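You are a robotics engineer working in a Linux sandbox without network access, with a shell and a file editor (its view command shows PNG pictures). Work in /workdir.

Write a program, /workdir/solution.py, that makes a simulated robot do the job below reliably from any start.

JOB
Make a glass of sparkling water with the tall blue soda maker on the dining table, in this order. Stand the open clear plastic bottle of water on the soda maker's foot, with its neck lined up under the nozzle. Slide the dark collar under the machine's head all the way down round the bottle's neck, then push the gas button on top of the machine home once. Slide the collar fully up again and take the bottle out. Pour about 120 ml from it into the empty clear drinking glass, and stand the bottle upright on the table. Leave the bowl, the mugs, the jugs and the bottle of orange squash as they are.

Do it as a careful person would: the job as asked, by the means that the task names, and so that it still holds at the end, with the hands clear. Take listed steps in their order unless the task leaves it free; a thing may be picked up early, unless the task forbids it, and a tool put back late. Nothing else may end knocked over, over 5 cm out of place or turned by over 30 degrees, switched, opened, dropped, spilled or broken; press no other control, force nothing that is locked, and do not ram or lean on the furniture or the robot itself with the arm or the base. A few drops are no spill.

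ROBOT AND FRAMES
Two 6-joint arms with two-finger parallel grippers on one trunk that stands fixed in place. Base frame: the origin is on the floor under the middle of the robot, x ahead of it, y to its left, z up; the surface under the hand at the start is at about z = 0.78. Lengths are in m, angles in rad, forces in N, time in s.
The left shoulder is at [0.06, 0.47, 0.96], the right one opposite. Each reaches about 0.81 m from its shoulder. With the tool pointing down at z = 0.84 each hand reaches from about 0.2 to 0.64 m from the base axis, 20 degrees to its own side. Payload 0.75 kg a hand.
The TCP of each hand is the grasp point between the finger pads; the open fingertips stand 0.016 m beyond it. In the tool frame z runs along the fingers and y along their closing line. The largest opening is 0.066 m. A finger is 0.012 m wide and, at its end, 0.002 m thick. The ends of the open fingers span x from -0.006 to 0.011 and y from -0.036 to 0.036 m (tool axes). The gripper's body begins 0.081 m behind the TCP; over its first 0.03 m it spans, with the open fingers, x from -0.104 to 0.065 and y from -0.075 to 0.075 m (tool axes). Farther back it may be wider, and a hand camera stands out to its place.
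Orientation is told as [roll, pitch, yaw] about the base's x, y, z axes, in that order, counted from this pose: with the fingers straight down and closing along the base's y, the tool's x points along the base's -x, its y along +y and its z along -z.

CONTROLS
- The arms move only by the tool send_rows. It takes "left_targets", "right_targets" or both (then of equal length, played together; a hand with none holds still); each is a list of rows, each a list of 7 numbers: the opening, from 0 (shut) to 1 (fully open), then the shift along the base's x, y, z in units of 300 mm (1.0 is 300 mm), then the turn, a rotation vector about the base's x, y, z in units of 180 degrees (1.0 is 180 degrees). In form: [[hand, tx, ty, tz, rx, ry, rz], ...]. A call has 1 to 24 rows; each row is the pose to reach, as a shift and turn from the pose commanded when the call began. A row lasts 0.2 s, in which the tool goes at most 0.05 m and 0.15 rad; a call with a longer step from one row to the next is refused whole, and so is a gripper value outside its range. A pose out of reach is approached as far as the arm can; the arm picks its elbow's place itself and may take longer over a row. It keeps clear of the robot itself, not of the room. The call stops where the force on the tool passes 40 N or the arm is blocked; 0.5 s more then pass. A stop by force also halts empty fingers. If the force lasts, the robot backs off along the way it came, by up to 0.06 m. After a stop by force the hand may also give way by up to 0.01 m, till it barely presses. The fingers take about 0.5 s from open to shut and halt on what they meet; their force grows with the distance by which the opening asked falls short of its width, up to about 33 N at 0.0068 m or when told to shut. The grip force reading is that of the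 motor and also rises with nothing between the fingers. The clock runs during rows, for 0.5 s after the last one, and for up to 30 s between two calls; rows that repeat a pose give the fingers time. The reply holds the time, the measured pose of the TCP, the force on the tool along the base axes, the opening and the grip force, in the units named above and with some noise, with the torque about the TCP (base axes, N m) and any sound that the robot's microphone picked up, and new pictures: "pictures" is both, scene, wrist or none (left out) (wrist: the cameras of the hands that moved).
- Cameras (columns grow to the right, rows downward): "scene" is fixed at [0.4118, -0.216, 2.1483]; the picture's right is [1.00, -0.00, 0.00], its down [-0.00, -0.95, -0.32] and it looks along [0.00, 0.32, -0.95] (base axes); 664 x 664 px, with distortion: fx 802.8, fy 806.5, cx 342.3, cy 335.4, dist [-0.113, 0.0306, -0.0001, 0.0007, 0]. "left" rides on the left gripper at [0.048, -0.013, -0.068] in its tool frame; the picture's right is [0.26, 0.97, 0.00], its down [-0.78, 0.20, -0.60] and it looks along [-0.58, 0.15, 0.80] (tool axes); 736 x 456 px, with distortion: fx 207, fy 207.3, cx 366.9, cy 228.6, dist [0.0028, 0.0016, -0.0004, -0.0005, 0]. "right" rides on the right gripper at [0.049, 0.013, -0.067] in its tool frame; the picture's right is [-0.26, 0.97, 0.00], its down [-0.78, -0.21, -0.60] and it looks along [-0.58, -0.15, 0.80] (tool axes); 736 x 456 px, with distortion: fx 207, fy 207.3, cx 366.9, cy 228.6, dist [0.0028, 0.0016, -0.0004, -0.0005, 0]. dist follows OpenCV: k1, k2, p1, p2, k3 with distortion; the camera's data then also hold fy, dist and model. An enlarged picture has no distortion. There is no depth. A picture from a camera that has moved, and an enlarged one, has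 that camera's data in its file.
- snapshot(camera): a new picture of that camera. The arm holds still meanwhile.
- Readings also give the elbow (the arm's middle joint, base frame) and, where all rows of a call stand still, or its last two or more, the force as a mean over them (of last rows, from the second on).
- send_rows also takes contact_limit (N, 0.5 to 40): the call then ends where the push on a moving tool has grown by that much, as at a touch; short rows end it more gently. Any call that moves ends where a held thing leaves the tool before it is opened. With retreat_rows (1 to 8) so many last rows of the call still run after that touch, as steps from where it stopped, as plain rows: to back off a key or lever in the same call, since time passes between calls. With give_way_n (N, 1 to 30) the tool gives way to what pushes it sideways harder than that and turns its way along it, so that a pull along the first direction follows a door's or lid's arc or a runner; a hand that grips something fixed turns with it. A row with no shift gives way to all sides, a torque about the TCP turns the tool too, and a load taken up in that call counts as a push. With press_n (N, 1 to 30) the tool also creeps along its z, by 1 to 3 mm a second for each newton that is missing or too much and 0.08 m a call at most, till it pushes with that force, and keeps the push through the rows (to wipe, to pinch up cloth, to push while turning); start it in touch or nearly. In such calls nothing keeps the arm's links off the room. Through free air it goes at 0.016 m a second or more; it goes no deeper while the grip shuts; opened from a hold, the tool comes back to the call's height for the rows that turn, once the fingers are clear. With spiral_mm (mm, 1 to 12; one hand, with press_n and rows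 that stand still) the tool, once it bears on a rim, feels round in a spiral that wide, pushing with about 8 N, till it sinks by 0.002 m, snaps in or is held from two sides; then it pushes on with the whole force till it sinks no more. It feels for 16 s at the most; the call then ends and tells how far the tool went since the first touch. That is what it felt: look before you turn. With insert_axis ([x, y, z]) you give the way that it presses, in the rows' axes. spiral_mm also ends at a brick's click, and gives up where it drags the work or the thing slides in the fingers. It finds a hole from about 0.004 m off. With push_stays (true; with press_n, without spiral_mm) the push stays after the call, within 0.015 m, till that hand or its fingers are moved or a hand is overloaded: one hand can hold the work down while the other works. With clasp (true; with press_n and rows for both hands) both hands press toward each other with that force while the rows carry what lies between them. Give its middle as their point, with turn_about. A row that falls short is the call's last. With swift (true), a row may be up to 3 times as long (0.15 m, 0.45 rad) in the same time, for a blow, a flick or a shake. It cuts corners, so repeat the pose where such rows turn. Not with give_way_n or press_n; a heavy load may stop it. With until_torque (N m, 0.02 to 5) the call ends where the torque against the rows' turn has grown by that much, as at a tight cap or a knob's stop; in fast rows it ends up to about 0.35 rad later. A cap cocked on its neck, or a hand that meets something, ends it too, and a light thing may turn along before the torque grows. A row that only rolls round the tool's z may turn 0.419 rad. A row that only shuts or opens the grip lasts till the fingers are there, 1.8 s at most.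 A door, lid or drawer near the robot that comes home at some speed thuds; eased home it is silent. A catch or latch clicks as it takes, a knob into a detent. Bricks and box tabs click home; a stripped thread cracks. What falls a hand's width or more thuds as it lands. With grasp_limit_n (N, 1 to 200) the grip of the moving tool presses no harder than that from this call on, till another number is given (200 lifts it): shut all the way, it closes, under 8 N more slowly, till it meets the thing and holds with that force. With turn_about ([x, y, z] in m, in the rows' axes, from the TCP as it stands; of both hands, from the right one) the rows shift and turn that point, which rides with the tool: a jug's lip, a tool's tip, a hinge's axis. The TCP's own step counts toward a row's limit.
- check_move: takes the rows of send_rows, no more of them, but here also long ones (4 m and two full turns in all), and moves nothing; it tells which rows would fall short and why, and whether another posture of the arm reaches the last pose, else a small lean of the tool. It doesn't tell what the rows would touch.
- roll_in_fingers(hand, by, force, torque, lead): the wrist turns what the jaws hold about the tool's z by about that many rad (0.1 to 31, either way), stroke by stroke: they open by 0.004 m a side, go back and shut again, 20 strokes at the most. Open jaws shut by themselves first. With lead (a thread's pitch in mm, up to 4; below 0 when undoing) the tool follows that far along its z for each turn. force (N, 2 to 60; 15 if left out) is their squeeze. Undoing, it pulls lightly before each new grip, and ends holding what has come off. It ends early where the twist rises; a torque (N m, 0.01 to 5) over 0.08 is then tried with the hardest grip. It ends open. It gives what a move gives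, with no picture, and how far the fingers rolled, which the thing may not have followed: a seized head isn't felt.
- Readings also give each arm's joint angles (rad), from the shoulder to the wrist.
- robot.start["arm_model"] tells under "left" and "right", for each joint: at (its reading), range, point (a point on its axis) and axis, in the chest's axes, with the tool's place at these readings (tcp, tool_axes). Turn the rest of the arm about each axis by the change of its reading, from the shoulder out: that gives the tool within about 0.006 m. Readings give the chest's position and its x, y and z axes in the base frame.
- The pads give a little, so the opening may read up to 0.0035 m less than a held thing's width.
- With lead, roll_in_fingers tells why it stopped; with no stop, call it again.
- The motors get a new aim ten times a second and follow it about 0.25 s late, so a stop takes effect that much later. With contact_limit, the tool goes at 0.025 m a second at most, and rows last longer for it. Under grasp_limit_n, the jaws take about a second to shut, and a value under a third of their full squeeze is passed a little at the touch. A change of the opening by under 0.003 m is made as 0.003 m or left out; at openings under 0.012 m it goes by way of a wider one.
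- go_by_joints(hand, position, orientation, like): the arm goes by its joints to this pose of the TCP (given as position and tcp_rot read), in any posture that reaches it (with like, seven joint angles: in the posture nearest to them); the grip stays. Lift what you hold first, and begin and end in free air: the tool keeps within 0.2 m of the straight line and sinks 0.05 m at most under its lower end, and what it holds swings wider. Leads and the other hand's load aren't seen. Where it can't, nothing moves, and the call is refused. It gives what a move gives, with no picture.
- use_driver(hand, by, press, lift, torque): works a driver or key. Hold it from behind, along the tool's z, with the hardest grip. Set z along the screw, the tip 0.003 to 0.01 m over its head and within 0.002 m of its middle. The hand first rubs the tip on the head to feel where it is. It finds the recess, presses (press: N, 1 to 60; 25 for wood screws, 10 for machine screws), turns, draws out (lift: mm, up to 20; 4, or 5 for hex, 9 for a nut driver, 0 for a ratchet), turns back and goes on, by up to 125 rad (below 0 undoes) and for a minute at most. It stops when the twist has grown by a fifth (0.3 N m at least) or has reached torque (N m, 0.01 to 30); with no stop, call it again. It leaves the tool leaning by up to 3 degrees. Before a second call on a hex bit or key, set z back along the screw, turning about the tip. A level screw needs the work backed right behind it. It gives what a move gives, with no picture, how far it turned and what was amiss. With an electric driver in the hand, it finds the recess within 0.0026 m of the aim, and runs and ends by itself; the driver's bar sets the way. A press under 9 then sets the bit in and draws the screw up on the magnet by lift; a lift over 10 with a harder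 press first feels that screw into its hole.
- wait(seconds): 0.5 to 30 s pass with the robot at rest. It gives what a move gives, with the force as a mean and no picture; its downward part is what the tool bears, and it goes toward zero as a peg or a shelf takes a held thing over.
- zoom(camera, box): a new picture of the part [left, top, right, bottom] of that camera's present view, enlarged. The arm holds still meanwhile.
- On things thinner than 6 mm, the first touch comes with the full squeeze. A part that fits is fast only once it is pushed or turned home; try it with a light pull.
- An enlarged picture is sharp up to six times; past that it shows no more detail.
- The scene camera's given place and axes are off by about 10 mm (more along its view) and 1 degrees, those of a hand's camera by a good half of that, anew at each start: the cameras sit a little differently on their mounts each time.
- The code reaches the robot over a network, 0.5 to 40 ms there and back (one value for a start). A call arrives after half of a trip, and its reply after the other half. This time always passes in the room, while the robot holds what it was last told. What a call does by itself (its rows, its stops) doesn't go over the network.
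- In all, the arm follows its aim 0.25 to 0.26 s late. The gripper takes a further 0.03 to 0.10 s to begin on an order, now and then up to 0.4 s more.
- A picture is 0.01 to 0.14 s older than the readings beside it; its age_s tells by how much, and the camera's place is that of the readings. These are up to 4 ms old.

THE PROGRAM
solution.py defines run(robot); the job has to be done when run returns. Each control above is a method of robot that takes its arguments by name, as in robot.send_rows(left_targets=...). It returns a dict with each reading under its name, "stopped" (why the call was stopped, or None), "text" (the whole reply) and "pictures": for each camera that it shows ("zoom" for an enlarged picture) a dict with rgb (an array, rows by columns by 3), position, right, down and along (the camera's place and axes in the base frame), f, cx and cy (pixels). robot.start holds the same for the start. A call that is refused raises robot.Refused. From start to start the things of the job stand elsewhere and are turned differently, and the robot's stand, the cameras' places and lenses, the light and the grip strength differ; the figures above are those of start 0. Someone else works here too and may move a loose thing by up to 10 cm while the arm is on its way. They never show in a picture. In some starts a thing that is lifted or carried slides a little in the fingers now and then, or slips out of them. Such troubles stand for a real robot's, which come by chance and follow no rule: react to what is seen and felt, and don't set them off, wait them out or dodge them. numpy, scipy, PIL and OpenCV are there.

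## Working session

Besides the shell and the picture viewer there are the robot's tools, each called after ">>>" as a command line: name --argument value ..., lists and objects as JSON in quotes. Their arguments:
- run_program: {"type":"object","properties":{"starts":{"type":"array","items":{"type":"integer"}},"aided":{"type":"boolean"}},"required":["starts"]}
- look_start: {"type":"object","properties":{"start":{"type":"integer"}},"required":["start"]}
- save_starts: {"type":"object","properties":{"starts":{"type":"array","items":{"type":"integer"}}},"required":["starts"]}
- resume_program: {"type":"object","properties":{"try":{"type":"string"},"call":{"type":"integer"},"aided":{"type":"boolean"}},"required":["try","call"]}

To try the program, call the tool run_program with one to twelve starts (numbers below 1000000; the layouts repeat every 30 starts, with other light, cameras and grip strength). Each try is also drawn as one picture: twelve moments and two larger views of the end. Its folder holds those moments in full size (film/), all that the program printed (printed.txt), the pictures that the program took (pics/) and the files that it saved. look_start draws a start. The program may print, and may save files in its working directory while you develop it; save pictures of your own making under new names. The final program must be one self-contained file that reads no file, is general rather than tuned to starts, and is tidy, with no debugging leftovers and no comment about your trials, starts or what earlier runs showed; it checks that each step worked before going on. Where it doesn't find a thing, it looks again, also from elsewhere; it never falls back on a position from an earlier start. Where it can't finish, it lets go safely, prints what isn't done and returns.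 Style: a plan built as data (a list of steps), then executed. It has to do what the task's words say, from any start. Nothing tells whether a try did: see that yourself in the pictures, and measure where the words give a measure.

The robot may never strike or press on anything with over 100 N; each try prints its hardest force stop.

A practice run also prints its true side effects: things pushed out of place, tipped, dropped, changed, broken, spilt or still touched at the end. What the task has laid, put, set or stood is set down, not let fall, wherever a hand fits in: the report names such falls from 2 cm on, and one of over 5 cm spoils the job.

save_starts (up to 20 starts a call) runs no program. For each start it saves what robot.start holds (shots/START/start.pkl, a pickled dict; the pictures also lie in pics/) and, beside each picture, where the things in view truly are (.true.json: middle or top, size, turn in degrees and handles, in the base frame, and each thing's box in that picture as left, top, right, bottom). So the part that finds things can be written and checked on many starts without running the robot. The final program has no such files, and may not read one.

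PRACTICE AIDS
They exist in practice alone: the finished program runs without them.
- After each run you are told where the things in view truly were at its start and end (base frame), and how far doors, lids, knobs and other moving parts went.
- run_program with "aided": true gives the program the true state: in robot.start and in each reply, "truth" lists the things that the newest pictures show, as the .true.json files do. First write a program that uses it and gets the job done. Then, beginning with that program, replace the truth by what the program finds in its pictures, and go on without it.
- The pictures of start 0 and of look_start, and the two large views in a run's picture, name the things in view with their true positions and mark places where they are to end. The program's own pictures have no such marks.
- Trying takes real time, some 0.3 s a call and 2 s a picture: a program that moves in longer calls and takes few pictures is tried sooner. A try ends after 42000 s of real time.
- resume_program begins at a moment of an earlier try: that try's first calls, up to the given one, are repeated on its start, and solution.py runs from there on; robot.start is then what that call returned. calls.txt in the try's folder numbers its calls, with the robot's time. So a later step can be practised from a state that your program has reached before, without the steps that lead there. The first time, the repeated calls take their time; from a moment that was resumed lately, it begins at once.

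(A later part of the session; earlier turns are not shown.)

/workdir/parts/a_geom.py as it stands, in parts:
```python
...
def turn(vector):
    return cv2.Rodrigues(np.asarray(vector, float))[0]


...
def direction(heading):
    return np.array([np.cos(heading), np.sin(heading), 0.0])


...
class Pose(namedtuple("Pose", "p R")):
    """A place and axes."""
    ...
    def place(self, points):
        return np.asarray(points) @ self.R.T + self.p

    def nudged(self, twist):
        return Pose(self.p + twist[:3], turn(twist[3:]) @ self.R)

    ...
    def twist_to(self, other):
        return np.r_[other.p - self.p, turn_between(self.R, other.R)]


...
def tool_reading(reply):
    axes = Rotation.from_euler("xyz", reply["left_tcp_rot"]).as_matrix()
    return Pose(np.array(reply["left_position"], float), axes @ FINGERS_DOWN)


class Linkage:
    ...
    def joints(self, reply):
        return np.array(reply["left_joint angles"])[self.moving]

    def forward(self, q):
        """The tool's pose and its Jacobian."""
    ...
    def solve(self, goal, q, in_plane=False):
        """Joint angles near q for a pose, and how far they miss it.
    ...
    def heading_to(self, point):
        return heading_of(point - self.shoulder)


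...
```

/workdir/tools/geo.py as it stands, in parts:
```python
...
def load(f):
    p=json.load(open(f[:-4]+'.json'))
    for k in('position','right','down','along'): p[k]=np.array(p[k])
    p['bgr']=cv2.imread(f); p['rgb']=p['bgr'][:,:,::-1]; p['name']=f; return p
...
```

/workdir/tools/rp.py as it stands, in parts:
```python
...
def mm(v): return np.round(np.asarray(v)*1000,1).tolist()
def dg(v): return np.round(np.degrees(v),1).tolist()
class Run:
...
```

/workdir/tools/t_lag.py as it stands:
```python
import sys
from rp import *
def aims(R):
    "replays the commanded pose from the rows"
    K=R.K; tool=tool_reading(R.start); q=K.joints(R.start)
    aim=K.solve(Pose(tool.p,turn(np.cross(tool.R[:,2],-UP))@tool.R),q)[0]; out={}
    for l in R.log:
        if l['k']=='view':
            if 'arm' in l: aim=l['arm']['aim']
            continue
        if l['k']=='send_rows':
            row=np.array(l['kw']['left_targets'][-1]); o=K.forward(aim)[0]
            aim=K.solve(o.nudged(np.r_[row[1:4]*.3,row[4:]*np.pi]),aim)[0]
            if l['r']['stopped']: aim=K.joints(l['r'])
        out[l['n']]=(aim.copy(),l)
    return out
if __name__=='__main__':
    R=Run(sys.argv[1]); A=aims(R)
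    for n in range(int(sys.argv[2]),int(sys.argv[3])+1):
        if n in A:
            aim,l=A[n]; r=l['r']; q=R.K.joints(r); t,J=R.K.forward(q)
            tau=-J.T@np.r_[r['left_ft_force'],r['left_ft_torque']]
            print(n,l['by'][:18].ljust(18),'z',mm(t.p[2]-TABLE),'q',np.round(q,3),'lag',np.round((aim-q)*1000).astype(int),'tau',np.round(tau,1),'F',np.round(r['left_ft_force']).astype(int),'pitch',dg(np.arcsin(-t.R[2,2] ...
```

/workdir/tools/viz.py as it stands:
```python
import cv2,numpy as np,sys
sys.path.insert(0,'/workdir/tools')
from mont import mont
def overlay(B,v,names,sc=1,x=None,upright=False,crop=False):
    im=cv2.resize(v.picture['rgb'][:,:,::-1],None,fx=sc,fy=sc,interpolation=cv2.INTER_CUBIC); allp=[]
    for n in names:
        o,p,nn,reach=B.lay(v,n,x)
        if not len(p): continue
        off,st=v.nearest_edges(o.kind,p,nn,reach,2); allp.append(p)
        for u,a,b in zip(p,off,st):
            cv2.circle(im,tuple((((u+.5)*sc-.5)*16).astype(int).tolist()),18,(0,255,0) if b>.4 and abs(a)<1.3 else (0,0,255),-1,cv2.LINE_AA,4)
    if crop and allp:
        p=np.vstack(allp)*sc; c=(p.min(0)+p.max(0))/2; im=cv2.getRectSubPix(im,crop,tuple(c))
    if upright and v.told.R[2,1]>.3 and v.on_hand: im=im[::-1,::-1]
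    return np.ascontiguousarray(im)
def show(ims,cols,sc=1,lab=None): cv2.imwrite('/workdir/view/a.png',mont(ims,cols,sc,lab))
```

```bash
cd /workdir/tools; python3 - <<'E'
from rp import *
for name in ('017_start7','017_start17','017_start0'):
    R=Run(name); print(name); last=None
    for l in R.views:
        a=l['arm']; q=l['view'][1][1]
        s=f"up {np.round(a['lag_up']*1000).astype(int)} down {np.round(a['lag_down']*1000).astype(int)}"
        if s!=last and (l['n']%3==0 or 'collar' in l['by'] or 'button' in l['by']): print(l['n'],l['by'][:28].ljust(28),s,'lag',np.round((a['aim']-q)*1000).astype(int),'q',np.round(q[3:],2))
        last=s
E
```

```text
017_start7
0 _logged_view<_job            up [ 3 -2  1  3  3  3] down [ -3 -20 -12  -3  -3  -3] lag [ 1 -5  3 -2 -7  1] q [ 0.   1.9 -0. ]
15 _logged_view<look<survey     up [  3   5   8   1   0 -16] down [  2  -7  -5  15 -25  -2] lag [  2  -7   8  15 -25 -16] q [-0.01 -0.38  0.01]
36 _logged_view<look<check_hold up [  0 -14  -4   1  -1   1] down [ -2 -63 -18  15 -11  -4] lag [ -1 -63 -18   3  -1  -4] q [-0.04 -0.57  0.02]
42 _logged_view<look<check_hold up [  0 -14   0   1 -12  -6] down [ -6 -46 -17  15 -22   0] lag [ -6 -46   0   3 -22   0] q [-0.04 -0.78  0.03]
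81 _logged_view<look<slide_coll up [  7   3   6   1 -13  -6] down [ -1 -19  -6  15  -7 -37] lag [  7 -19  -1  33 -22 -32] q [-0.06 -0.48 -1.52]
84 _logged_view<look<slide_coll up [  7   3   6   1 -10 -19] down [  0 -19 -14  15 -11 -16] lag [  7   2 -14  30 -10 -19] q [-0.06 -0.5  -1.52]
94 _logged_view<look<slide_coll up [  3   7   6   1  -8 -19] down [  0 -19 -14  15 -11  -9] lag [-11  30  15  23   0  -6] q [-0.05 -0.74 -1.53]
99 _logged_view<look<slide_coll up [ 3  7  1  1 -8  3] down [  0 -21 -14  15 -20  -9] lag [ -3 -21   1   4 -20   3] q [-0.05 -0.84 -1.53]
105 _logged_view<look<push_butto up [ 3 -1  1  1 -1 -7] down [  3 -20  -8  15 -23   2] lag [ 3 -1 -8 -1 -1  2] q [-0.04  0.87  0.04]
107 _logged_view<look<push_butto up [ 3 -4  1  1  7 11] down [ -1 -20 -11  15 -23   2] lag [ -1  -4 -11  -8   7  11] q [-0.04  0.98  0.05]
126 _logged_view<look<slide_coll up [  2  18   5 -25   5   3] down [ -1 -10 -12  15 -30 -10] lag [  2  11 -10   6 -20  -5] q [-0.04 -0.93 -1.5 ]
132 _logged_view<look<slide_coll up [  3   9   2 -25 -18 -13] down [ -1 -22 -12  15 -18  -6] lag [  4 -22 -12  15 -18 -13] q [-0.05 -0.85 -1.53]
148 _logged_view<look<slide_coll up [   1   17   11 -185  -46  177] down [  4   3  -5  15  -2 -10] lag [ 1 15 -3  0 -2 -8] q [-0.04 -0.92 -1.64]
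154 _logged_view<look<slide_coll up [  -1   14    8 -185    6   10] down [-1  3 -8 15 -6  4] lag [ -1 -12  -7  -3  -6  -1] q [-0.04 -0.82 -1.53]
174 _logged_view<look<slide_coll up [ -31   21   10 -169  -49  167] down [ -4   2  -3  15 -11 -13] lag [  4  21  -1  14 -11 -13] q [-0.04 -0.9  -1.63]
180 _logged_view<look<slide_coll up [   1   14   10 -169   -3    1] down [ -4 -16  -5  15  -6   3] lag [  1 -16  -2   2   1   1] q [-0.03 -0.82 -1.54]
195 _logged_view<look<slide_coll up [   1   18    6 -217  -43  210] down [  5   4  -5  15  -4 -12] lag [  3  17  -2  12 -11  -9] q [ 0.01 -0.9  -1.69]
198 _logged_view<look<slide_coll up [   1   14    6 -217   10   11] down [-2  4 -9 15 -4 -7] lag [-2  2 -9  1 10 -7] q [ 0.02 -0.8  -1.59]
214 _logged_view<look<slide_coll up [ -36   24   14 -196  -48  189] down [ -2   4  -7  15 -13 -10] lag [  0  21  -4   9 -13 -10] q [ 0.03 -0.88 -1.7 ]
220 _logged_view<look<slide_coll up [ -36   17    8 -196    3    2] down [ -5 -15  -8  15  -2   3] lag [ -5 -15  -8   0   3   2] q [ 0.04 -0.79 -1.58]
236 _logged_view<look<slide_coll up [   6   19   10 -190  -37  188] down [  5  -1  -6  15  -5 -15] lag [  9  17  -4  19  -3 -15] q [ 0.04 -0.86 -1.71]
242 _logged_view<look<slide_coll up [   6   11    7 -190    1    2] down [-1 -1 -3 15 -3  0] lag [  4 -16  -3   2  -3   0] q [ 0.06 -0.78 -1.62]
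255 _logged_view<close_up<AFTER  up [ -38   12   10 -225  -48  220] down [ 8  5 -7 15 -3  0] lag [ -38    5   22 -225  -48  220] q [ 0.3  -0.34 -0.27]
017_start17
0 _logged_view<_job            up [ 3 -2  1  3  3  3] down [ -3 -20 -12  -3  -3  -3] lag [ 0 -5  3  0 -7  1] q [0.  1.9 0. ]
12 _logged_view<close_up<locate up [ -5  13  -1 -10  -9   3] down [  0 -11  -7   6  -7   5] lag [-5 13 -1 -9 -7  9] q [-0.01 -1.07 -0.04]
18 _logged_view<close_up<locate up [ -5   7  -1 -10 -14   3] down [  0 -24 -11   6  -7  -2] lag [ -3 -24   0  -5 -14   6] q [-0.01 -0.99 -0.05]
33 _logged_view<look<check_hold up [ -5  -6   1 -10  -7  -1] down [  0 -39 -17   6 -22   8] lag [  0 -39   1   5 -22  -1] q [-0.02 -0.82 -0.04]
42 _logged_view<look<check_hold up [ -5  -1  -3 -10  -8   6] down [ -1 -37 -20   6  -8   6] lag [ -1  -1 -20   0  -8   2] q [-0.02 -0.87 -0.04]
66 _logged_view<look<let_go<set up [ -5   8   3 -10  -2   2] down [ -2 -32 -17   6  -6   8] lag [  1 -32   3  -5  -6   3] q [-0.02 -0.85 -0.06]
72 _logged_view<look<pick_up<se up [-14  13   2 -10   5  15] down [ -6 -22 -14 -21  -4  13] lag [ -6  13 -19  -9  -4   5] q [-0.03 -0.97 -0.04]
81 _logged_view<look<pick_up<se up [ -2   8   3 -10   2   7] down [ -6 -28 -20 -21  -9   8] lag [  0   8 -20   3   2   1] q [-0.04 -0.74 -0.04]
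93 _logged_view<look<check_hold up [ -2  -5  -3 -10  -1   4] down [ -2 -52 -24 -21  -4   6] lag [  0  -5 -24   1  -1   4] q [-0.04 -0.7  -0.05]
106 _logged_view<look<slide_coll up [  4   5   4 -10 -13   6] down [  0 -13 -14 -21  -2 -14] lag [  4 -13 -12  19 -11 -12] q [-0.07 -0.43 -1.57]
110 _logged_view<look<slide_coll up [  3   5   4 -10 -10 -21] down [  0 -13 -15 -21  -7  -7] lag [  3 -14   4   6 -10  -7] q [-0.06 -0.47 -1.57]
120 _logged_view<look<slide_coll up [  3  10   4 -10  -8 -21] down [  2 -13 -19 -21  -7 -14] lag [15 32  9 -6 -3  0] q [-0.05 -0.74 -1.6 ]
125 _logged_view<look<slide_coll up [  3  10   1 -10  -8   5] down [ -2 -28 -19 -21  -8 -14] lag [ -2 -28   1   3  -8   5] q [-0.06 -0.85 -1.6 ]
131 _logged_view<look<push_butto up [  3   6   7 -10   7 -30] down [ -1 -18 -19 -21 -18 -14] lag [ -1   6 -19  -2   7   3] q [-0.05  0.9  -0.01]
133 _logged_view<look<push_butto up [ -4   8   7 -10   5 -10] down [ -1 -18 -26 -21 -18 -14] lag [ -4   8 -26  12   5 -10] q [-0.06  0.94  0.02]
153 _logged_view<look<slide_coll up [ -2  41   6 -10  15  -3] down [ 42  -4 -14 -21 -44 -69] lag [ 48  41 -12 110 -42 -70] q [-0.17 -0.88 -1.53]
159 _logged_view<look<slide_coll up [ 29  37  -3 -10 -23 -50] down [ 31  -1 -18 -21 -37 -52] lag [ 29  36  -3  80 -20 -43] q [-0.14 -0.91 -1.57]
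170 _logged_view<look<slide_coll up [ 29  26  -3 -10 -14 -52] down [ 31  -1 -19 -21 -37 -52] lag [  31  -50  -17  130  -39 -106] q [-0.19 -0.52 -1.46]
176 _logged_view<look<slide_coll up [  29   26   12  -10  -14 -118] down [ 34 -11 -19 -21 -17 -52] lag [  34  -11   12  139  -17 -118] q [-0.34 -0.53 -1.25]
192 _logged_view<look<pick_up<ta up [  7  11  -5 -10  33   0] down [ 10 -20 -30 -21  20  -4] lag [  7  11 -30   5  33  -4] q [-0.21 -0.77  0.09]
204 _logged_view<look<check_hold up [  2  42 -14 -10  52   0] down [ 10 -30 -18 -21  24   3] lag [  7  42 -18  -8  52   0] q [-0.2  -0.72  0.08]
210 _logged_view<look<check_hold up [ 16  62   3 -10  52  48] down [ 10   4 -18 -21  41  27] lag [16  4  3 -1 41 48] q [-0.2  -0.79  0.07]
216 _logged_view<look<check_hold up [  6  62  -3 -10  52  28] down [ 10   1 -18 -21  42  40] lag [ 6  1 -3  1 39 28] q [-0.2  -0.82  0.1 ]
234 _logged_view<views<find<pick up [  4   4  13  25  -1 -13] down [  4 -13   8 -21  -7 -24] lag [ 4  4  8 -1 -1  4] q [ 0.04  1.6  -0.09]
252 _logged_view<close_up<locate up [ 1  9  6  4  7 -2] down [ -5 -13 -14  37   7   3] lag [  2 -30 -10   4   1  -2] q [ 0.06 -0.72 -0.1 ]
279 _logged_view<look<pick_up<ta up [-1 22  7  4  4  2] down [  1 -17 -16  37 -10   5] lag [  0  22 -16  -6   4   5] q [ 0.04 -0.58 -0.12]
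333 _logged_view<look<pick_up<ta up [ 1 23  4  2 10  3] down [  1   5 -24  25  -5  -1] lag [  0  23 -24  -8  10  13] q [ 0.   -0.63 -0.06]
017_start0
0 _logged_view<_job            up [ 3 -2  1  3  3  3] down [ -3 -20 -12  -3  -3  -3] lag [ 2 -6  4 -2 -9  1] q [ 0.   1.9 -0. ]
33 _logged_view<look<check_hold up [ -2 -10  -4  -8 -13  -1] down [ -1 -46 -23 -19  -9   4] lag [ -4 -46 -23 -10 -13   4] q [ 0.02 -0.71  0.06]
39 _logged_view<look<check_hold up [ -2 -10   2  -8 -13  -1] down [ -3 -42 -22 -19 -14   4] lag [ -3 -42   2   2 -14  -1] q [ 0.01 -0.78  0.07]
51 _logged_view<look<check_hold up [ 0 -8 -1 -8 -8 -6] down [ -1 -42 -18 -19 -16   4] lag [ -1  -8 -18   8  -8  -6] q [ 0.   -0.74  0.08]
123 _logged_view<look<check_hold up [ -3 -10  -4  -8  -3  -2] down [  2 -50 -17   1 -10  -1] lag [ -2 -52  -6   7 -18   0] q [-0.02 -0.68  0.08]
126 _logged_view<look<check_hold up [ -3 -10  -6  -8 -11   0] down [  2 -50 -17   1 -19  -1] lag [  3 -50  -6   2 -19  -2] q [-0.02 -0.68  0.09]
162 _logged_view<look<check_hold up [  0 -10  -2  -5  -4   2] down [  0 -54 -16   1 -11   6] lag [  3 -54  -2   0 -16   2] q [ 0.   -0.69  0.08]
183 _logged_view<look<let_go<set up [ -1   2   3  -5 -13  -6] down [ -1 -31 -12   1 -10   4] lag [ -2 -31   3  -4 -10   3] q [ 0.   -0.83  0.07]
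198 _logged_view<look<pick_up<se up [ 0  3  2  2 -1 -3] down [  0 -26 -16   1 -17   0] lag [  0   3 -16   6  -1  -3] q [ 0.01 -0.7   0.06]
228 _logged_view<look<let_go<set up [-1  5  5  2 -9 -2] down [ -1 -32 -18   1 -10  -3] lag [  2 -32   5   1 -10  -3] q [ 0.03 -0.82  0.05]
233 _logged_view<look<slide_coll up [ 4  5  5  2 -9 -2] down [ -1 -19 -12   1 -13 -28] lag [  4 -15 -10  31 -16 -28] q [-0.   -0.45 -1.5 ]
239 _logged_view<look<slide_coll up [  2   4   5   2 -13  -5] down [  4 -19 -13   1 -21 -20] lag [  5 -22 -12  20 -21 -20] q [ 0.01 -0.48 -1.53]
250 _logged_view<look<slide_coll up [  2   1   5   2  -7 -18] down [  4 -19 -12   1 -21 -20] lag [-16  21  19  17  -9  -2] q [ 0.01 -0.75 -1.52]
255 _logged_view<look<slide_coll up [ 2  1  5  2 -7 -1] down [  1 -25 -12   1 -18 -20] lag [  1 -25   5   6 -18  -1] q [ 0.   -0.83 -1.51]
261 _logged_view<look<push_butto up [ 2 -2  3  2 -3 36] down [  0 -16  -5   1 -22 -20] lag [ 0 -2 -5  0 -3  5] q [0.01 0.9  0.05]
263 _logged_view<look<push_butto up [ 2 -6  3  2 -5  8] down [  0 -16  -4   1 -22 -20] lag [ 2 -6 -4  0 -5  8] q [0.01 1.02 0.1 ]
280 _logged_view<look<slide_coll up [ 0 12 13  2 -5 23] down [  1 -13 -13 -25 -19   0] lag [  4  10  -9  15 -19  -5] q [-0.02 -0.92 -1.48]
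286 _logged_view<look<slide_coll up [  6   8   6   2 -15  23] down [  1 -13 -11 -25 -23  -3] lag [  5 -22   6  12 -13  -5] q [-0.02 -0.83 -1.49]
298 _logged_view<look<slide_coll up [ 6  4  6  2 -7 -3] down [  1 -13 -14 -25 -23  -4] lag [ 12 -71 -17  17 -26 -16] q [-0.03 -0.5  -1.48]
304 _logged_view<look<slide_coll up [  6   4   8   2  -7 -10] down [  2 -25 -14 -25 -25  -4] lag [  2 -25   8  19 -25 -10] q [-0.05 -0.47 -1.47]
309 _logged_view<look<pick_up<ta up [  6   9   3   2 -19  12] down [ -1 -17 -14 -25 -17  -4] lag [  3   8   3  10 -17  -2] q [-0.04 -0.95  0.09]
333 _logged_view<look<check_hold up [  1 -11   2   2 -13   2] down [  1 -54 -13 -25 -17   0] lag [  1 -54   2  -5 -17   5] q [-0.02 -0.73  0.08]
339 _logged_view<look<check_hold up [  5 -11  -2   2 -17  -7] down [  1 -47 -13 -25 -19   0] lag [  5 -47  -2   7 -19  -7] q [-0.04 -0.76  0.1 ]
351 _logged_view<look<check_hold up [ 3 -4  4  2 -7  3] down [  2 -25 -19 -25 -25   4] lag [  2  -4 -19   9  -7  -6] q [-0.04 -0.82  0.1 ]
366 _logged_view<pour            up [  3  -2   1  -1 -18  53] down [ -3 -25 -16  -2 -21   1] lag [ -2 -27  -2   1 -16  53] q [ 0.05 -1.21  1.31]
369 _logged_view<pour            up [  3  -2   1  -1 -18  47] down [ -3 -25 -16  -2 -20   1] lag [ -2 -32 -14   0 -20  47] q [ 0.05 -1.22  1.37]
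372 _logged_view<pour            up [  3  -2   1  -3 -19  53] down [ -3 -25 -16  -2 -20   1] lag [ -4 -37   0  -3 -19  53] q [ 0.05 -1.22  1.38]
375 _logged_view<pour            up [  3  -2   1  -3 -19  47] down [ -3 -37 -16   1 -20   1] lag [ -1 -33  -3   1 -22  47] q [ 0.05 -1.22  1.41]
378 _logged_view<pour            up [  3  -2   1  -3 -19  47] down [ -3 -37 -13   1 -20   1] lag [ -4  -2 -12  -4 -25  55] q [ 0.05 -1.22  1.41]
381 _logged_view<pour            up [  3  -2   1  -3 -19  45] down [ -3 -37 -13   1 -22   1] lag [ -3  -3  -1   1 -22  45] q [ 0.04 -1.22  1.45]
384 _logged_view<pour            up [  3  -2   1  -3 -18  45] down [ -3 -37 -13   1 -22   1] lag [ -3 -34 -12  -3 -18  50] q [ 0.05 -1.22  1.45]
387 _logged_view<pour            up [  3  -2   1  -3 -18  51] down [ -3 -37 -13   1 -22   1] lag [ -4 -34 -11  -4 -19  51] q [ 0.05 -1.21  1.48]
390 _logged_view<pour            up [  3  -2   1  -3 -18  52] down [ -3 -37 -13   1 -22   1] lag [ -4 -34  -2  -6 -17  52] q [ 0.05 -1.22  1.49]
393 _logged_view<pour            up [  3  -2   1  -3 -18  49] down [ -3 -37 -13   1 -22   1] lag [ -6  -4 -12  -8 -16  49] q [ 0.04 -1.22  1.51]
396 _logged_view<pour            up [  3  -2   1  -3 -21  47] down [ -2 -37 -13   0 -22   1] lag [ -1  -5 -11   0 -21  47] q [ 0.04 -1.21  1.53]
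399 _logged_view<pour            up [  3  -2   1  -3 -21  49] down [ -2 -37 -13   0 -22   1] lag [  0 -35  -1  -3 -22  49] q [ 0.04 -1.21  1.54]
402 _logged_view<pour            up [  3  -2   1  -3 -21  44] down [  0 -30 -13   4 -22   1] lag [  0 -30  -4   4 -26  44] q [ 0.04 -1.21  1.57]
405 _logged_view<pour            up [ -1  -2   1  -4 -21  49] down [  0 -30 -13   4 -24   1] lag [ -1   1 -12  -4 -24  47] q [ 0.05 -1.21  1.58]
411 _logged_view<pour            up [ -1   2   1  -4 -21  42] down [ -7 -30 -13 -11 -24   1] lag [ -7   2  -1  -9 -23  42] q [ 0.04 -1.21  1.62]
414 _logged_view<pour            up [ -1   2   1  -9 -21  39] down [ -4 -30 -13 -11 -24   1] lag [ -4 -30  -4  -9 -24  37] q [ 0.04 -1.21  1.64]
417 _logged_view<pour            up [ -4   2   1  -9 -21  38] down [ -4 -30 -13  -7 -24   1] lag [ -4 -30 -12  -5 -19  35] q [ 0.03 -1.21  1.66]
420 _logged_view<pour            up [ -4   2   1  -9 -18  31] down [ -5 -30 -13  -7 -24   1] lag [ -3 -31  -8  -3 -20  28] q [ 0.03 -1.2   1.68]
423 _logged_view<pour            up [ -4   2   1  -9 -18  37] down [ -5 -30 -13  -7 -24   1] lag [ -3 -32   1  -8 -23  34] q [ 0.03 -1.21  1.68]
426 _logged_view<pour            up [ -4   2   1  -9 -18  31] down [ -5 -30 -13  -7 -24   1] lag [ -5 -26   0  -9 -24  27] q [ 0.03 -1.21  1.71]
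429 _logged_view<pour            up [ -4   2   1  -9 -18  25] down [ -5 -30 -13  -4 -20   1] lag [ -5   2  -1  -4 -20  24] q [ 0.03 -1.21  1.73]
432 _logged_view<pour            up [ -4   2   1  -7 -18  26] down [ -5 -30 -13  -4 -20   1] lag [ -2   6 -13  -9 -18  24] q [ 0.04 -1.21  1.74]
435 _logged_view<pour            up [ -4   2   1  -7 -18  20] down [ -5 -30 -13  -2 -20   1] lag [  1   6 -10  -2 -19  20] q [ 0.02 -1.2   1.76]
438 _logged_view<pour            up [ -4   2   1  -6 -18  22] down [ -5 -30 -13  -2 -20   1] lag [  1   5  -3  -6 -20  21] q [ 0.03 -1.2   1.78]
441 _logged_view<pour            up [ -4   2   1  -6 -18  22] down [ -5 -26 -13  -2 -20   1] lag [ -4 -26 -11 -12 -18  20] q [ 0.03 -1.2   1.8 ]
444 _logged_view<pour            up [ -3   5   1  -9 -18  22] down [ -5 -26 -13  -2 -15  16] lag [ -3   3 -12  -9 -15  16] q [ 0.06 -1.23  1.23]
450 _logged_view<look<check_hold up [ 7  5  7  1 -8  7] down [ -5 -22 -12  -2 -18   4] lag [  7 -22   7  -3 -18   7] q [ 0.52 -0.99 -0.21]
456 _logged_view<look<check_hold up [ 4 -4  7  1  0  7] down [ -5 -22 -22  -2 -18   0] lag [  4  -4 -22  -1   0   0] q [ 0.52 -0.58 -0.37]
474 _logged_view<look<AFTER      up [  1   3   8   1  -7 -13] down [ -1 -16  -5  11 -10   0] lag [ -1   3   8  15 -10 -13] q [-0.06  0.39  0.13]
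```

```bash
cd /workdir; grep -h "out of reach" runs/01[5-7]*/printed.txt | cut -c1-420 | head; cd tools; python3 - <<'E'
from rp import *
R=Run('017_start17'); K=R.K
for l in R.log:
    if l['k']=='view':
        if 131<=l['n']<=153: aim=l['arm']['aim']; print('view',l['n'],np.round(aim,3))
    elif 145<=l['n']<=152 and l['k']=='send_rows':
        pass
    if l['k']=='send_rows' and 131<l['n']<=152:
        row=np.array(l['kw']['left_targets'][-1]); o=K.forward(aim)[0]
        for row in np.array(l['kw']['left_targets']): g=o.nudged(np.r_[row[1:4]*.3,row[4:]*np.pi]); aim=K.solve(g,aim)[0]
        t=tool_reading(l['r']); tw=t.twist_to(g)
        print(l['n'],l['by'][:24],len(l['kw']['left_targets']),np.round(aim,3),np.round(K.joints(l['r']),3),mm(tw[:3]),dg(tw[3:]))
E
```

```text
146 t162 swing<rise<push_button [-171.0, 49.6, 395.9] F[14, -4, 7] op 0.0 !! None ["left hand out of reach, approached as far as the arm can: row 5 (row 5: the arm can't take that pose from this posture; short by 0.021 m and 0.052 rad)"]
Trying to push the gas button: a place is out of reach.
256 t338 swing<rise<AFTER [-218.5, 114.7, 357.0] F[-8, 4, -7] op 0.0659 !! None ["left hand out of reach, approached as far as the arm can: row 3 (row 3: the arm can't take that pose from this posture; short by 0.007 m and 0.087 rad)", 'stops so far: 6, the hardest at 40 N']
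a place is out of reach
view 131 [ 0.28  -0.287  1.43  -0.053  0.908 -0.007]
132 move<push_button 8 [ 0.31   0.203  0.897 -0.053  0.944  0.009] [ 0.314  0.195  0.923 -0.065  0.939  0.019] [0.8, 0.4, 6.3] [-0.4, -0.7, -0.2]
view 133 [ 0.31   0.203  0.897 -0.053  0.944  0.009]
134 move<settle<push_button 3 [ 0.306  0.152  1.031 -0.053  0.837  0.012] [ 0.311  0.185  1.03  -0.052  0.846  0.012] [-8.1, 5.2, 20.2] [-0.7, -2.3, 0.3]
135 move<settle<push_button 3 [ 0.303  0.136  1.002 -0.053  0.857 -0.004] [ 0.307  0.178  1.005 -0.052  0.866 -0.002] [-11.8, 5.9, 27.5] [-0.8, -3.0, 0.2]
136 move<settle<push_button 2 [ 0.303  0.128  1.024 -0.053  0.847  0.007] [ 0.305  0.169  1.012 -0.056  0.862  0.01 ] [-10.8, 4.3, 20.3] [-0.8, -2.5, -0.1]
137 move<settle<push_button 2 [ 0.306  0.127  1.039 -0.053  0.837  0.01 ] [ 0.305  0.164  1.04  -0.059  0.84   0.014] [-11.0, 3.0, 21.6] [-0.9, -2.1, -0.3]
138 move<push_button 2 [ 0.308  0.125  1.051 -0.053  0.832  0.014] [ 0.309  0.159  1.058 -0.054  0.834  0.014] [-9.5, 3.9, 22.2] [-0.9, -2.2, 0.1]
139 move<push_button 3 [ 0.302  0.123  1.074 -0.053  0.814  0.014] [ 0.305  0.157  1.079 -0.049  0.813  0.014] [-9.4, 5.3, 21.0] [-0.4, -2.2, 0.3]
140 move<push_button 2 [ 0.302  0.115  1.102 -0.053  0.793  0.005] [ 0.305  0.147  1.1   -0.054  0.799  0.012] [-8.3, 3.9, 18.3] [-0.3, -2.1, -0.1]
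141 move<push_button 2 [ 0.304  0.115  1.111 -0.053  0.786  0.005] [ 0.305  0.14   1.117 -0.054  0.787  0.012] [-6.9, 2.7, 16.0] [-0.2, -1.7, -0.2]
142 move<push_button 6 [ 0.305  0.15   1.118 -0.053  0.783  0.011] [ 0.305  0.14   1.122 -0.061  0.777  0.016] [2.2, -0.9, -4.9] [-0.0, 0.7, -0.2]
144 move<push_button 4 [ 0.309  0.235  0.832 -0.074  0.977  0.009] [ 0.309  0.229  0.86  -0.077  0.963  0.01 ] [-0.5, -0.6, 6.2] [-0.3, -0.4, -0.1]
145 move<push_button 8 [ 0.326 -0.319  1.453 -0.074  0.893  0.032] [ 0.328 -0.291  1.445 -0.077  0.895  0.035] [-8.6, 3.0, 8.4] [-0.5, -1.2, -0.0]
146 swing<rise<push_button 7 [ 0.288 -0.705  2.646  0.048 -0.39  -0.094] [ 0.302 -0.585  2.293 -0.059  0.012  0.016] [-43.7, 22.5, -50.3] [-2.4, -9.4, 1.8]
147 set_grip<recover 4 [ 0.288 -0.705  2.646  0.048 -0.39  -0.094] [ 0.302 -0.588  2.297 -0.058  0.005  0.012] [-43.4, 22.1, -50.8] [-2.4, -9.0, 1.8]
148 move<recover 5 [ 0.284 -1.132  2.782  0.119 -0.112 -0.167] [ 0.293 -0.892  2.436  0.044  0.145 -0.091] [-46.2, 20.5, -54.9] [-2.3, -8.3, 1.6]
149 swing<rise<recover 4 [ 0.297 -0.626  2.958 -0.005 -0.918 -0.037] [ 0.304 -0.696  2.639 -0.073 -0.389  0.026] [-41.4, 20.0, -60.5] [-2.6, -7.6, 1.7]
150 move<go<slide_collar 20 [ 0.016  0.017  2.796 -0.486 -1.329 -1.376] [ 0.236 -0.208  2.632 -0.161 -0.848 -1.41 ] [-38.0, 18.8, -52.1] [-0.9, -3.5, -7.5]
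151 move<go<slide_collar 2 [ 0.017  0.047  2.78  -0.491 -1.323 -1.497] [ 0.236 -0.166  2.625 -0.161 -0.876 -1.532] [-37.9, 18.9, -52.1] [-0.6, -2.8, -7.7]
152 set_grip<slide_collar 4 [ 0.017  0.047  2.78  -0.491 -1.323 -1.497] [ 0.23  -0.166  2.623 -0.168 -0.878 -1.531] [-38.5, 18.1, -52.5] [-0.7, -2.6, -7.6]
view 153 [ 0.278 -0.125  2.611 -0.058 -0.92  -1.601]
```

```bash
cd /workdir; grep -c go_by_joints runs/*/calls.txt | grep -v ":0"; grep -n -B1 -A1 go_by_joints runs/00[3-9]*/calls.txt | head -30; grep -n -B3 -A8 "go_by_joints" parts/dev0.py parts/test1.py | head -80
```

```text
runs/004_start0/calls.txt:2
runs/005_start10/calls.txt:2
runs/005_start6/calls.txt:2
runs/005_start9/calls.txt:2
runs/004_start0/calls.txt:1:1 4.2 s go_by_joints
runs/004_start0/calls.txt-2-2 6.4 s send_rows
--
runs/004_start0/calls.txt-10-10 11.5 s zoom
runs/004_start0/calls.txt:11:11 14.9 s go_by_joints
runs/004_start0/calls.txt-12-12 16.9 s send_rows
--
runs/005_start10/calls.txt:1:1 3.4 s go_by_joints
runs/005_start10/calls.txt-2-2 3.4 s snapshot
--
runs/005_start10/calls.txt-25-25 26.9 s snapshot
runs/005_start10/calls.txt:26:26 30.6 s go_by_joints
runs/005_start10/calls.txt-27-27 30.6 s snapshot
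--
runs/005_start6/calls.txt:1:1 3.3 s go_by_joints
runs/005_start6/calls.txt-2-2 3.3 s snapshot
--
runs/005_start6/calls.txt-25-25 26.6 s snapshot
runs/005_start6/calls.txt:26:26 30.2 s go_by_joints
runs/005_start6/calls.txt-27-27 30.2 s snapshot
--
runs/005_start9/calls.txt:1:1 3.4 s go_by_joints
runs/005_start9/calls.txt-2-2 3.4 s snapshot
--
runs/005_start9/calls.txt-25-25 27.3 s snapshot
runs/005_start9/calls.txt:26:26 31.0 s go_by_joints
runs/005_start9/calls.txt-27-27 31.0 s snapshot
parts/dev0.py-64-        s.show(r)
parts/dev0.py-65-        return r
parts/dev0.py-66-    def jump(s,p,R,like):
parts/dev0.py:67:        r=s.r.go_by_joints(hand=s.side,position=list(map(float,p)),orientation=list(map(float,R2rpy(R))),like=list(map(float,like)))
parts/dev0.py-68-        s.p=np.array(p,float); s.R=R; s.show(r,'jump'); return r
parts/dev0.py-69-    def level(s,p,yaw,down=0.):
parts/dev0.py-70-        R=tool(yaw,down); sg=-1 if s.side=='left' else 1
parts/dev0.py-71-        q,e=s.kin.ik(np.array(p),R,[sg*yaw,0,0,2.2,0,-0.7,0]); print('ik',q.round(2),e)
parts/dev0.py-72-        return s.jump(p,R,q)
parts/dev0.py-73-def proj(pic,P):
parts/dev0.py-74-    q=(np.array(P)-pic['position']); z=q@pic['along']
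parts/dev0.py-75-    return np.stack([pic['cx']+pic['f']*(q@pic['right'])/z,pic['cy']+pic.get('fy',pic['f'])*(q@pic['down'])/z],-1)
```

```bash
cd /workdir; grep -h -A3 "jump\|ik " runs/005_start6/printed.txt | cut -c1-260 | head -24; grep -n "jump\|level(" runs/005_start6/solution.py | tail; python3 - <<'E'
import pickle,numpy as np
r=pickle.load(open('shots/0/start.pkl','rb')); m=r['arm_model']['left']
np.set_printoptions(precision=4,suppress=True,linewidth=200)
for k in m: print(k,np.array(m[k]))
E
```

```text
ik [ 0.35 -0.72  0.    2.72  0.01 -0.43 -0.01] 2.667530090532355e-06
solution.py:72: UserWarning: Gimbal lock detected. Setting third angle to zero since it is not possible to uniquely determine all angles.
  return s.jump(p,R,q)
jump left t 3.3 pos [0.3618, 0.3595, 1.094] err [ 1.8 -0.5 -6. ] rerr [0.5  1.33 0.06] F [10.0, -1.7, 3.3] T [0.19, 0.32, -0.01] op 0.066 0.2 q [0.356, -0.707, 0.0, 2.717, 0.021, -0.414, -0.019] None []
 left t 5.5 pos [0.4194, 0.2022, 1.0935] err [-0.6  2.2 -6.5] rerr [ 0.65  0.86 -0.17] F [-3.91, 9.78, -0.49] T [0.02, 0.06, -0.26] op 0.066 0.0 q [1.031, 0.0, 0.0, 2.147, 1.269, -1.114, -0.941] None []
 left t 7.6 pos [0.4233, 0.2466, 1.1809] err [  3.3  -3.4 -19.1] rerr [1.18 1.98 0.16] F [0.35, -1.06, -5.54] T [0.26, 0.18, 0.23] op 0.066 0.2 q [0.648, -0.398, 0.0, 2.033, 2.431, -0.318, -2.396] None []
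 left t 8.9 pos [0.4597, 0.2591, 1.2321] err [-0.3 -0.9 -7.9] rerr [ 0.38  0.8  -0.21] F [-8.53, 4.12, -8.55] T [-0.1, -0.3, 0.02] op 0.066 0.0 q [0.515, -0.269, 0.0, 1.658, 3.026, -0.639, -3.016] None []
--
ik [ 0.37 -0.43  0.    2.55 -0.81 -0.73  0.66] 3.149852472980614e-07
jump right t 30.2 pos [0.3641, -0.2497, 1.0907] err [ 4.1  0.3 -9.3] rerr [-1.13  1.28 -0.32] F [12.5, 6.3, -2.7] T [-0.19, 0.19, -0.27] op 0.066 0.1 q [0.37, -0.408, 0.0, 2.552, -0.815, -0.717, 0.661] None []
 right t 33.0 pos [0.5511, -0.0802, 1.1091] err [  1.1  -0.2 -10.9] rerr [-0.51  0.71 -0.3 ] F [-15.42, -7.59, -3.57] T [0.07, -0.13, -0.33] op 0.066 0.1 q [0.464, 0.429, 0.0, 1.236, -1.995, -0.78, 1.822] None []
 right t 34.7 pos [0.4567, -0.0463, 1.1229] err [  6.7   3.7 -27.1] rerr [-1.92  1.65 -0.05] F [12.18, 10.97, 1.34] T [0.29, -0.2, -0.07] op 0.066 0.0 q [0.796, 0.182, 0.0, 1.436, -3.014, -0.525, 2.991] None []
66:    def jump(s,p,R,like):
68:        s.p=np.array(p,float); s.R=R; s.show(r,'jump'); return r
69:    def level(s,p,yaw,down=0.):
72:        return s.jump(p,R,q)
91:    L.level([0.36,0.36,1.10],d(-20))
104:    Rr.level([0.36,-0.25,1.10],d(50)); shot(Rr,[([0.59,y,1.0],2.5)])
at [-0.0016 -0.3351  0.      1.5858  0.0009  1.9    -0.0042]
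range [[-3.0543  3.0543]
 [-1.8151  1.2217]
 [ 0.      0.    ]
 [ 0.0349  3.1067]
 [-3.0543  3.0543]
 [-1.8326  2.1991]
 [-3.0543  3.0543]]
point [[ 0.06    0.47   -0.048 ]
 [ 0.06    0.47    0.    ]
 [ 0.06    0.47    0.    ]
 [ 0.0176  0.4699  0.3029]
 [ 0.2074  0.4702  0.3658]
 [ 0.3023  0.4704  0.3973]
 [ 0.3014  0.4703  0.2925]]
axis [[ 0.      0.     -1.    ]
 [-0.0016  1.      0.    ]
 [ 0.      0.      0.    ]
 [-0.0016  1.      0.    ]
 [-0.9492 -0.0015 -0.3146]
 [-0.0013  1.     -0.0008]
 [ 0.0091  0.0009  1.    ]]
slides [False False False False False False False]
tcp [0.3006 0.4702 0.1975]
tool_axes [[-1.      0.0021  0.0083]
 [ 0.0021  1.     -0.0009]
 [-0.0083 -0.0009 -1.    ]]
```

```bash
cd /workdir/tools; cat > t_fric.py <<'E'
from t_lag import *
import os
def levers(K,q):
    "horizontal levers of the elbow, wrist and tool about joints 2,3,5"
    link=Pose(np.zeros(3),np.eye(3)); pts=[]
    for p,a,t in zip(K.points,K.axes,q-K.rest):
        pts.append(link.place(p)); s=turn(a*t); link=link@Pose(p-s@p,s)
    tool=(link@K.tool).p; r=lambda p: (p-pts[1])@direction(K.heading_to(tool))
    return r(pts[2]),r(pts[4]),r(tool)
rows=[]
for name,end in (('017_start0',350),('017_start7',139),('017_start17',145)):
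    R=Run(name); A=aims(R); prev=None
    for n,(aim,l) in sorted(A.items()):
        q=R.K.joints(l['r'])
        if prev is not None and n<end and l['k']=='send_rows':
            by=l['by']; op=l['r']['left_opening']; g=l['kw']['left_targets'][-1][0]
            held=g==0 and op>.028; contact=(g==0 and .003<op<.01) or by.startswith('move<push') or by.startswith('move<set_down') or 'set_grip' in by
            if not contact: rows.append((name,n,held,q-prev,aim-q,levers(R.K,q),np.array(l['r']['left_ft_force'])))
        prev=q
for j in (1,2,4):
  for name in ('017_start0','017_start7','017_start17'):
    for s in (1,-1):
        sel=[r for r in rows if r[0]==name and s*r[3][j]>.004]
        def X(r):
            e,w,t=r[5]; o={1:0,2:e,4:w}[j]
            return [1,{1:(e+w+t)/3,2:(w+t)/2-e,4:t-w}[j],r[2]*(t-o)]
        M=np.array([X(r) for r in sel],float); y=np.array([r[4][j] for r in sel])*1000
        c=np.linalg.lstsq(M,y,rcond=None)[0]; res=y-M@c
        print('j',j,name,s,len(sel),np.round(c,1),'rms',res.std().round(1),'raw',y.std().round(1),'range',M[:,1].min().round(2),M[:,1].max().round(2))
for r in rows:
    if r[0]=='017_start7': print(r[1],int(r[2]),np.round(r[3][[1,2,4]]*1000).astype(int),np.round(r[4]*1000).astype(int),np.round(r[5],2))
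E
python3 t_fric.py
```

```text
j 1 017_start0 1 64 [ 20.5 -44.5 -19.1] rms 3.6 raw 6.8 range 0.11 0.39
j 1 017_start0 -1 68 [   7.  -114.   -24.3] rms 2.9 raw 15.6 range 0.11 0.4
j 1 017_start7 1 31 [ 14.8 -26.1 -20.5] rms 3.9 raw 7.6 range 0.12 0.44
j 1 017_start7 -1 19 [   1.6 -103.4  -26.4] rms 4.3 raw 15.9 range 0.11 0.44
j 1 017_start17 1 32 [ 17.9 -37.6 -17.2] rms 3.1 raw 6.4 range 0.12 0.35
j 1 017_start17 -1 28 [   3.4 -117.   -24.5] rms 4.2 raw 13.0 range 0.11 0.36
j 2 017_start0 1 59 [-16.9  72.6 -16.8] rms 3.7 raw 5.1 range 0.25 0.38
j 2 017_start0 -1 84 [-24.4  32.5 -11.8] rms 3.3 raw 4.0 range 0.24 0.39
j 2 017_start7 1 17 [  0.7  10.3 -10.4] rms 2.5 raw 3.3 range 0.27 0.38
j 2 017_start7 -1 40 [-21.   27.7 -13.1] rms 3.3 raw 4.3 range 0.28 0.39
j 2 017_start17 1 20 [-12.9  50.2  -7.7] rms 4.6 raw 5.0 range 0.24 0.37
j 2 017_start17 -1 41 [-18.6  11.1 -14.7] rms 3.1 raw 4.4 range 0.26 0.39
j 4 017_start0 1 80 [ -4.2  -3.8 -18.1] rms 5.3 raw 5.6 range 0.18 0.2
j 4 017_start0 -1 72 [  13.6 -145.4  -11.2] rms 5.8 raw 5.9 range 0.18 0.2
j 4 017_start7 1 35 [  4.6 -56.4  -6.5] rms 6.6 raw 6.7 range 0.07 0.2
j 4 017_start7 -1 22 [  85.1 -516.1    7.6] rms 6.4 raw 7.3 range 0.18 0.2
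j 4 017_start17 1 41 [ 10.5 -66.5  -7.4] rms 5.5 raw 5.6 range 0.18 0.2
j 4 017_start17 -1 25 [-25.2  87.7 -35.5] rms 5.7 raw 6.4 range 0.18 0.2
9 0 [  440 -1174  1940] [ 3  4 -5  1  0 -2] [-0.01  0.27  0.34]
14 0 [ -429  1173 -1948] [  2  -7   8  14 -25 -15] [-0.14  0.14  0.34]
17 0 [ 15 -18 -23] [  0  13 -11  11 -12 -16] [-0.13  0.15  0.34]
18 0 [11 -7 18] [  7   8 -11  16 -15 -15] [-0.13  0.15  0.35]
19 0 [ 876 -316 -568] [ 0  3 -9  5 -8 -3] [0.13 0.31 0.51]
22 0 [ 189 -314  122] [ -2   1 -12  -1  -2   7] [0.18 0.38 0.58]
25 0 [  48 -105   58] [ -3   6 -16   3  -3  -2] [0.19 0.41 0.61]
26 0 [  60 -117   58] [ -2   5 -18  -1  -4   1] [0.2  0.43 0.63]
27 0 [  64 -122   49] [ -2  -1 -20   5  11   0] [0.22 0.46 0.66]
29 0 [ 2 -7 22] [ -2 -16 -14   1   9  -2] [0.22 0.46 0.66]
30 0 [ 0  9 -2] [ -1 -25   2   3  -7   4] [0.22 0.46 0.66]
31 0 [ 0 -4 -3] [ -1 -34 -12   5  -6   2] [0.22 0.46 0.66]
32 0 [-2  2 -2] [ -1 -40   1   5  -3  -7] [0.22 0.46 0.66]
33 0 [-3  0  7] [ -1 -46 -11   5   5  -3] [0.22 0.46 0.66]
35 1 [-26 -12  61] [ -1 -63 -17   3  -1  -4] [0.21 0.46 0.66]
37 1 [-23 -10  24] [ -3 -60 -17   8 -12  -6] [0.21 0.46 0.66]
39 1 [-197  338 -155] [ -3 -53   1   5 -18  -5] [0.16 0.39 0.59]
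41 1 [-148  238  -80] [ -6 -46   0   3 -22   0] [0.12 0.33 0.53]
43 1 [  3   7 -30] [  1  -7   1  -4 -17   0] [0.12 0.33 0.53]
45 1 [ 7  5 -2] [ 3 -7 -1  6 -9 -6] [0.12 0.33 0.53]
46 1 [ 16 -25   7] [ -3  -9 -14   3  -6   0] [0.13 0.33 0.53]
47 1 [  9 -20  20] [ -3  -4 -19  10 -13  -2] [0.13 0.34 0.54]
48 1 [ 22 -32   0] [ -3  -5 -17   8  -7  -3] [0.13 0.35 0.54]
50 1 [ 4  5 -4] [ -1  -1  -3   1 -15   4] [0.14 0.34 0.54]
51 1 [5 0 0] [ -2  -2 -18  -6 -12   7] [0.14 0.34 0.54]
52 1 [ 19 -29  12] [ -4  -4 -17   6 -11   0] [0.14 0.35 0.55]
53 1 [ 16 -28   7] [ -2  -3 -20  10  -6  -2] [0.15 0.36 0.56]
54 1 [ 21 -37  21] [  0  -6 -18  12  -7  -5] [0.15 0.37 0.57]
56 1 [ 24 -38  14] [ -1 -10 -16  10  -5 -10] [0.16 0.38 0.58]
57 1 [ 16 -35  25] [ -4  -8 -17   3 -13  -2] [0.16 0.39 0.58]
58 1 [ 26 -40   1] [ -1  -9 -19  10  -2  -6] [0.17 0.39 0.59]
60 1 [ 0  0 -8] [  0 -45   1   3 -10  -1] [0.17 0.39 0.59]
61 1 [0 7 1] [  3 -47  -1  -1  -6   4] [0.17 0.39 0.59]
63 1 [0 1 2] [  5 -50  -2   1  -5   6] [0.17 0.39 0.59]
64 1 [-2  0  4] [  5 -50 -19   5  -6  -1] [0.17 0.39 0.59]
66 1 [-1 -7  7] [ -1 -50 -19   5  -6  -6] [0.17 0.39 0.59]
68 1 [ 0  2 -2] [ -2 -51  -2   3  -9  -6] [0.17 0.39 0.59]
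74 0 [-65 120 -52] [ -1 -38   7   2  -8   2] [0.15 0.36 0.56]
75 0 [-87 126 -42] [ -1 -31   7   2 -17   3] [0.13 0.33 0.53]
77 0 [-244  370 -136] [ -6 -30   6  -2  -7   3] [0.06 0.23 0.43]
78 0 [-278 -182  462] [  5 -23  -7  28 -10 -29] [-0.03  0.24  0.44]
79 0 [-9 -7 16] [  7 -19  -6  32 -13 -36] [-0.03  0.24  0.44]
82 0 [ 222 -199  -32] [  0   3 -12  19 -11 -16] [0.04 0.3  0.5 ]
83 0 [ 2 -5  9] [  7   2 -13  31 -10 -20] [0.04 0.3  0.5 ]
85 0 [ 33 -47   9] [  7   8 -14  30 -11 -22] [0.05 0.32 0.52]
86 0 [ 49 -51   5] [  1   6 -13  19  -8 -16] [0.06 0.33 0.53]
87 0 [ 36 -50  12] [  3   7 -13  18  -8  -8] [0.08 0.34 0.54]
98 0 [-132  190  -30] [ -3 -21   1   4 -20   3] [0.09 0.29 0.49]
100 0 [-173  213  -57] [  2 -15   1  20 -23  -8] [0.04 0.23 0.43]
101 0 [-410 -218  623] [ -2 -23  -8   8   0  -1] [-0.08  0.21  0.41]
102 0 [-9 -9 19] [ -2 -20  -9  18  -2 -12] [-0.08  0.21  0.41]
104 0 [ 311 -958 1127] [ 4 -1 -8 -2 -1  3] [0.01 0.29 0.46]
108 0 [ -37  155 -115] [ -2 -38  -1  -3  -3   7] [0.16 0.43 0.61]
109 0 [-14  -9  30] [ -4 -44  -1  -1  -5   3] [0.15 0.42 0.6 ]
110 0 [-7 -1 -4] [ -3 -42   6  -1 -10   5] [0.15 0.42 0.6 ]
111 0 [ 0  8 -8] [ -2 -42   7  -3 -10   7] [0.15 0.42 0.6 ]
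122 0 [ -500  1292 -1250] [ -4 -10   5 -25 -19  25] [-0.14  0.13  0.33]
123 0 [ 625 -133 -505] [  5  17 -12  12 -30 -11] [0.04 0.23 0.43]
124 0 [14 -7 -7] [  2  17 -12  10 -29 -11] [0.04 0.23 0.43]
127 0 [ 194 -239   92] [  3   9 -14   8 -10  -6] [0.1 0.3 0.5]
128 0 [  0  -3 -20] [  4 -13 -14  15 -24  -3] [0.1 0.3 0.5]
129 0 [ 0 -2 14] [  1 -18 -12  11 -19  -6] [0.1 0.3 0.5]
130 0 [  0   5 -14] [  2 -24   2   7 -18  -6] [0.1 0.3 0.5]
131 0 [-7 -5  7] [  3 -22 -11  14 -19 -12] [0.1 0.3 0.5]
133 0 [ 28 -45  12] [  4   9 -16  20  -9 -13] [0.11 0.32 0.51]
134 0 [ 31 -55  36] [  5  10 -14   8 -14  -2] [0.12 0.33 0.53]
135 0 [ 32 -50  16] [  7  10 -15  13 -13  -4] [0.13 0.34 0.54]
```

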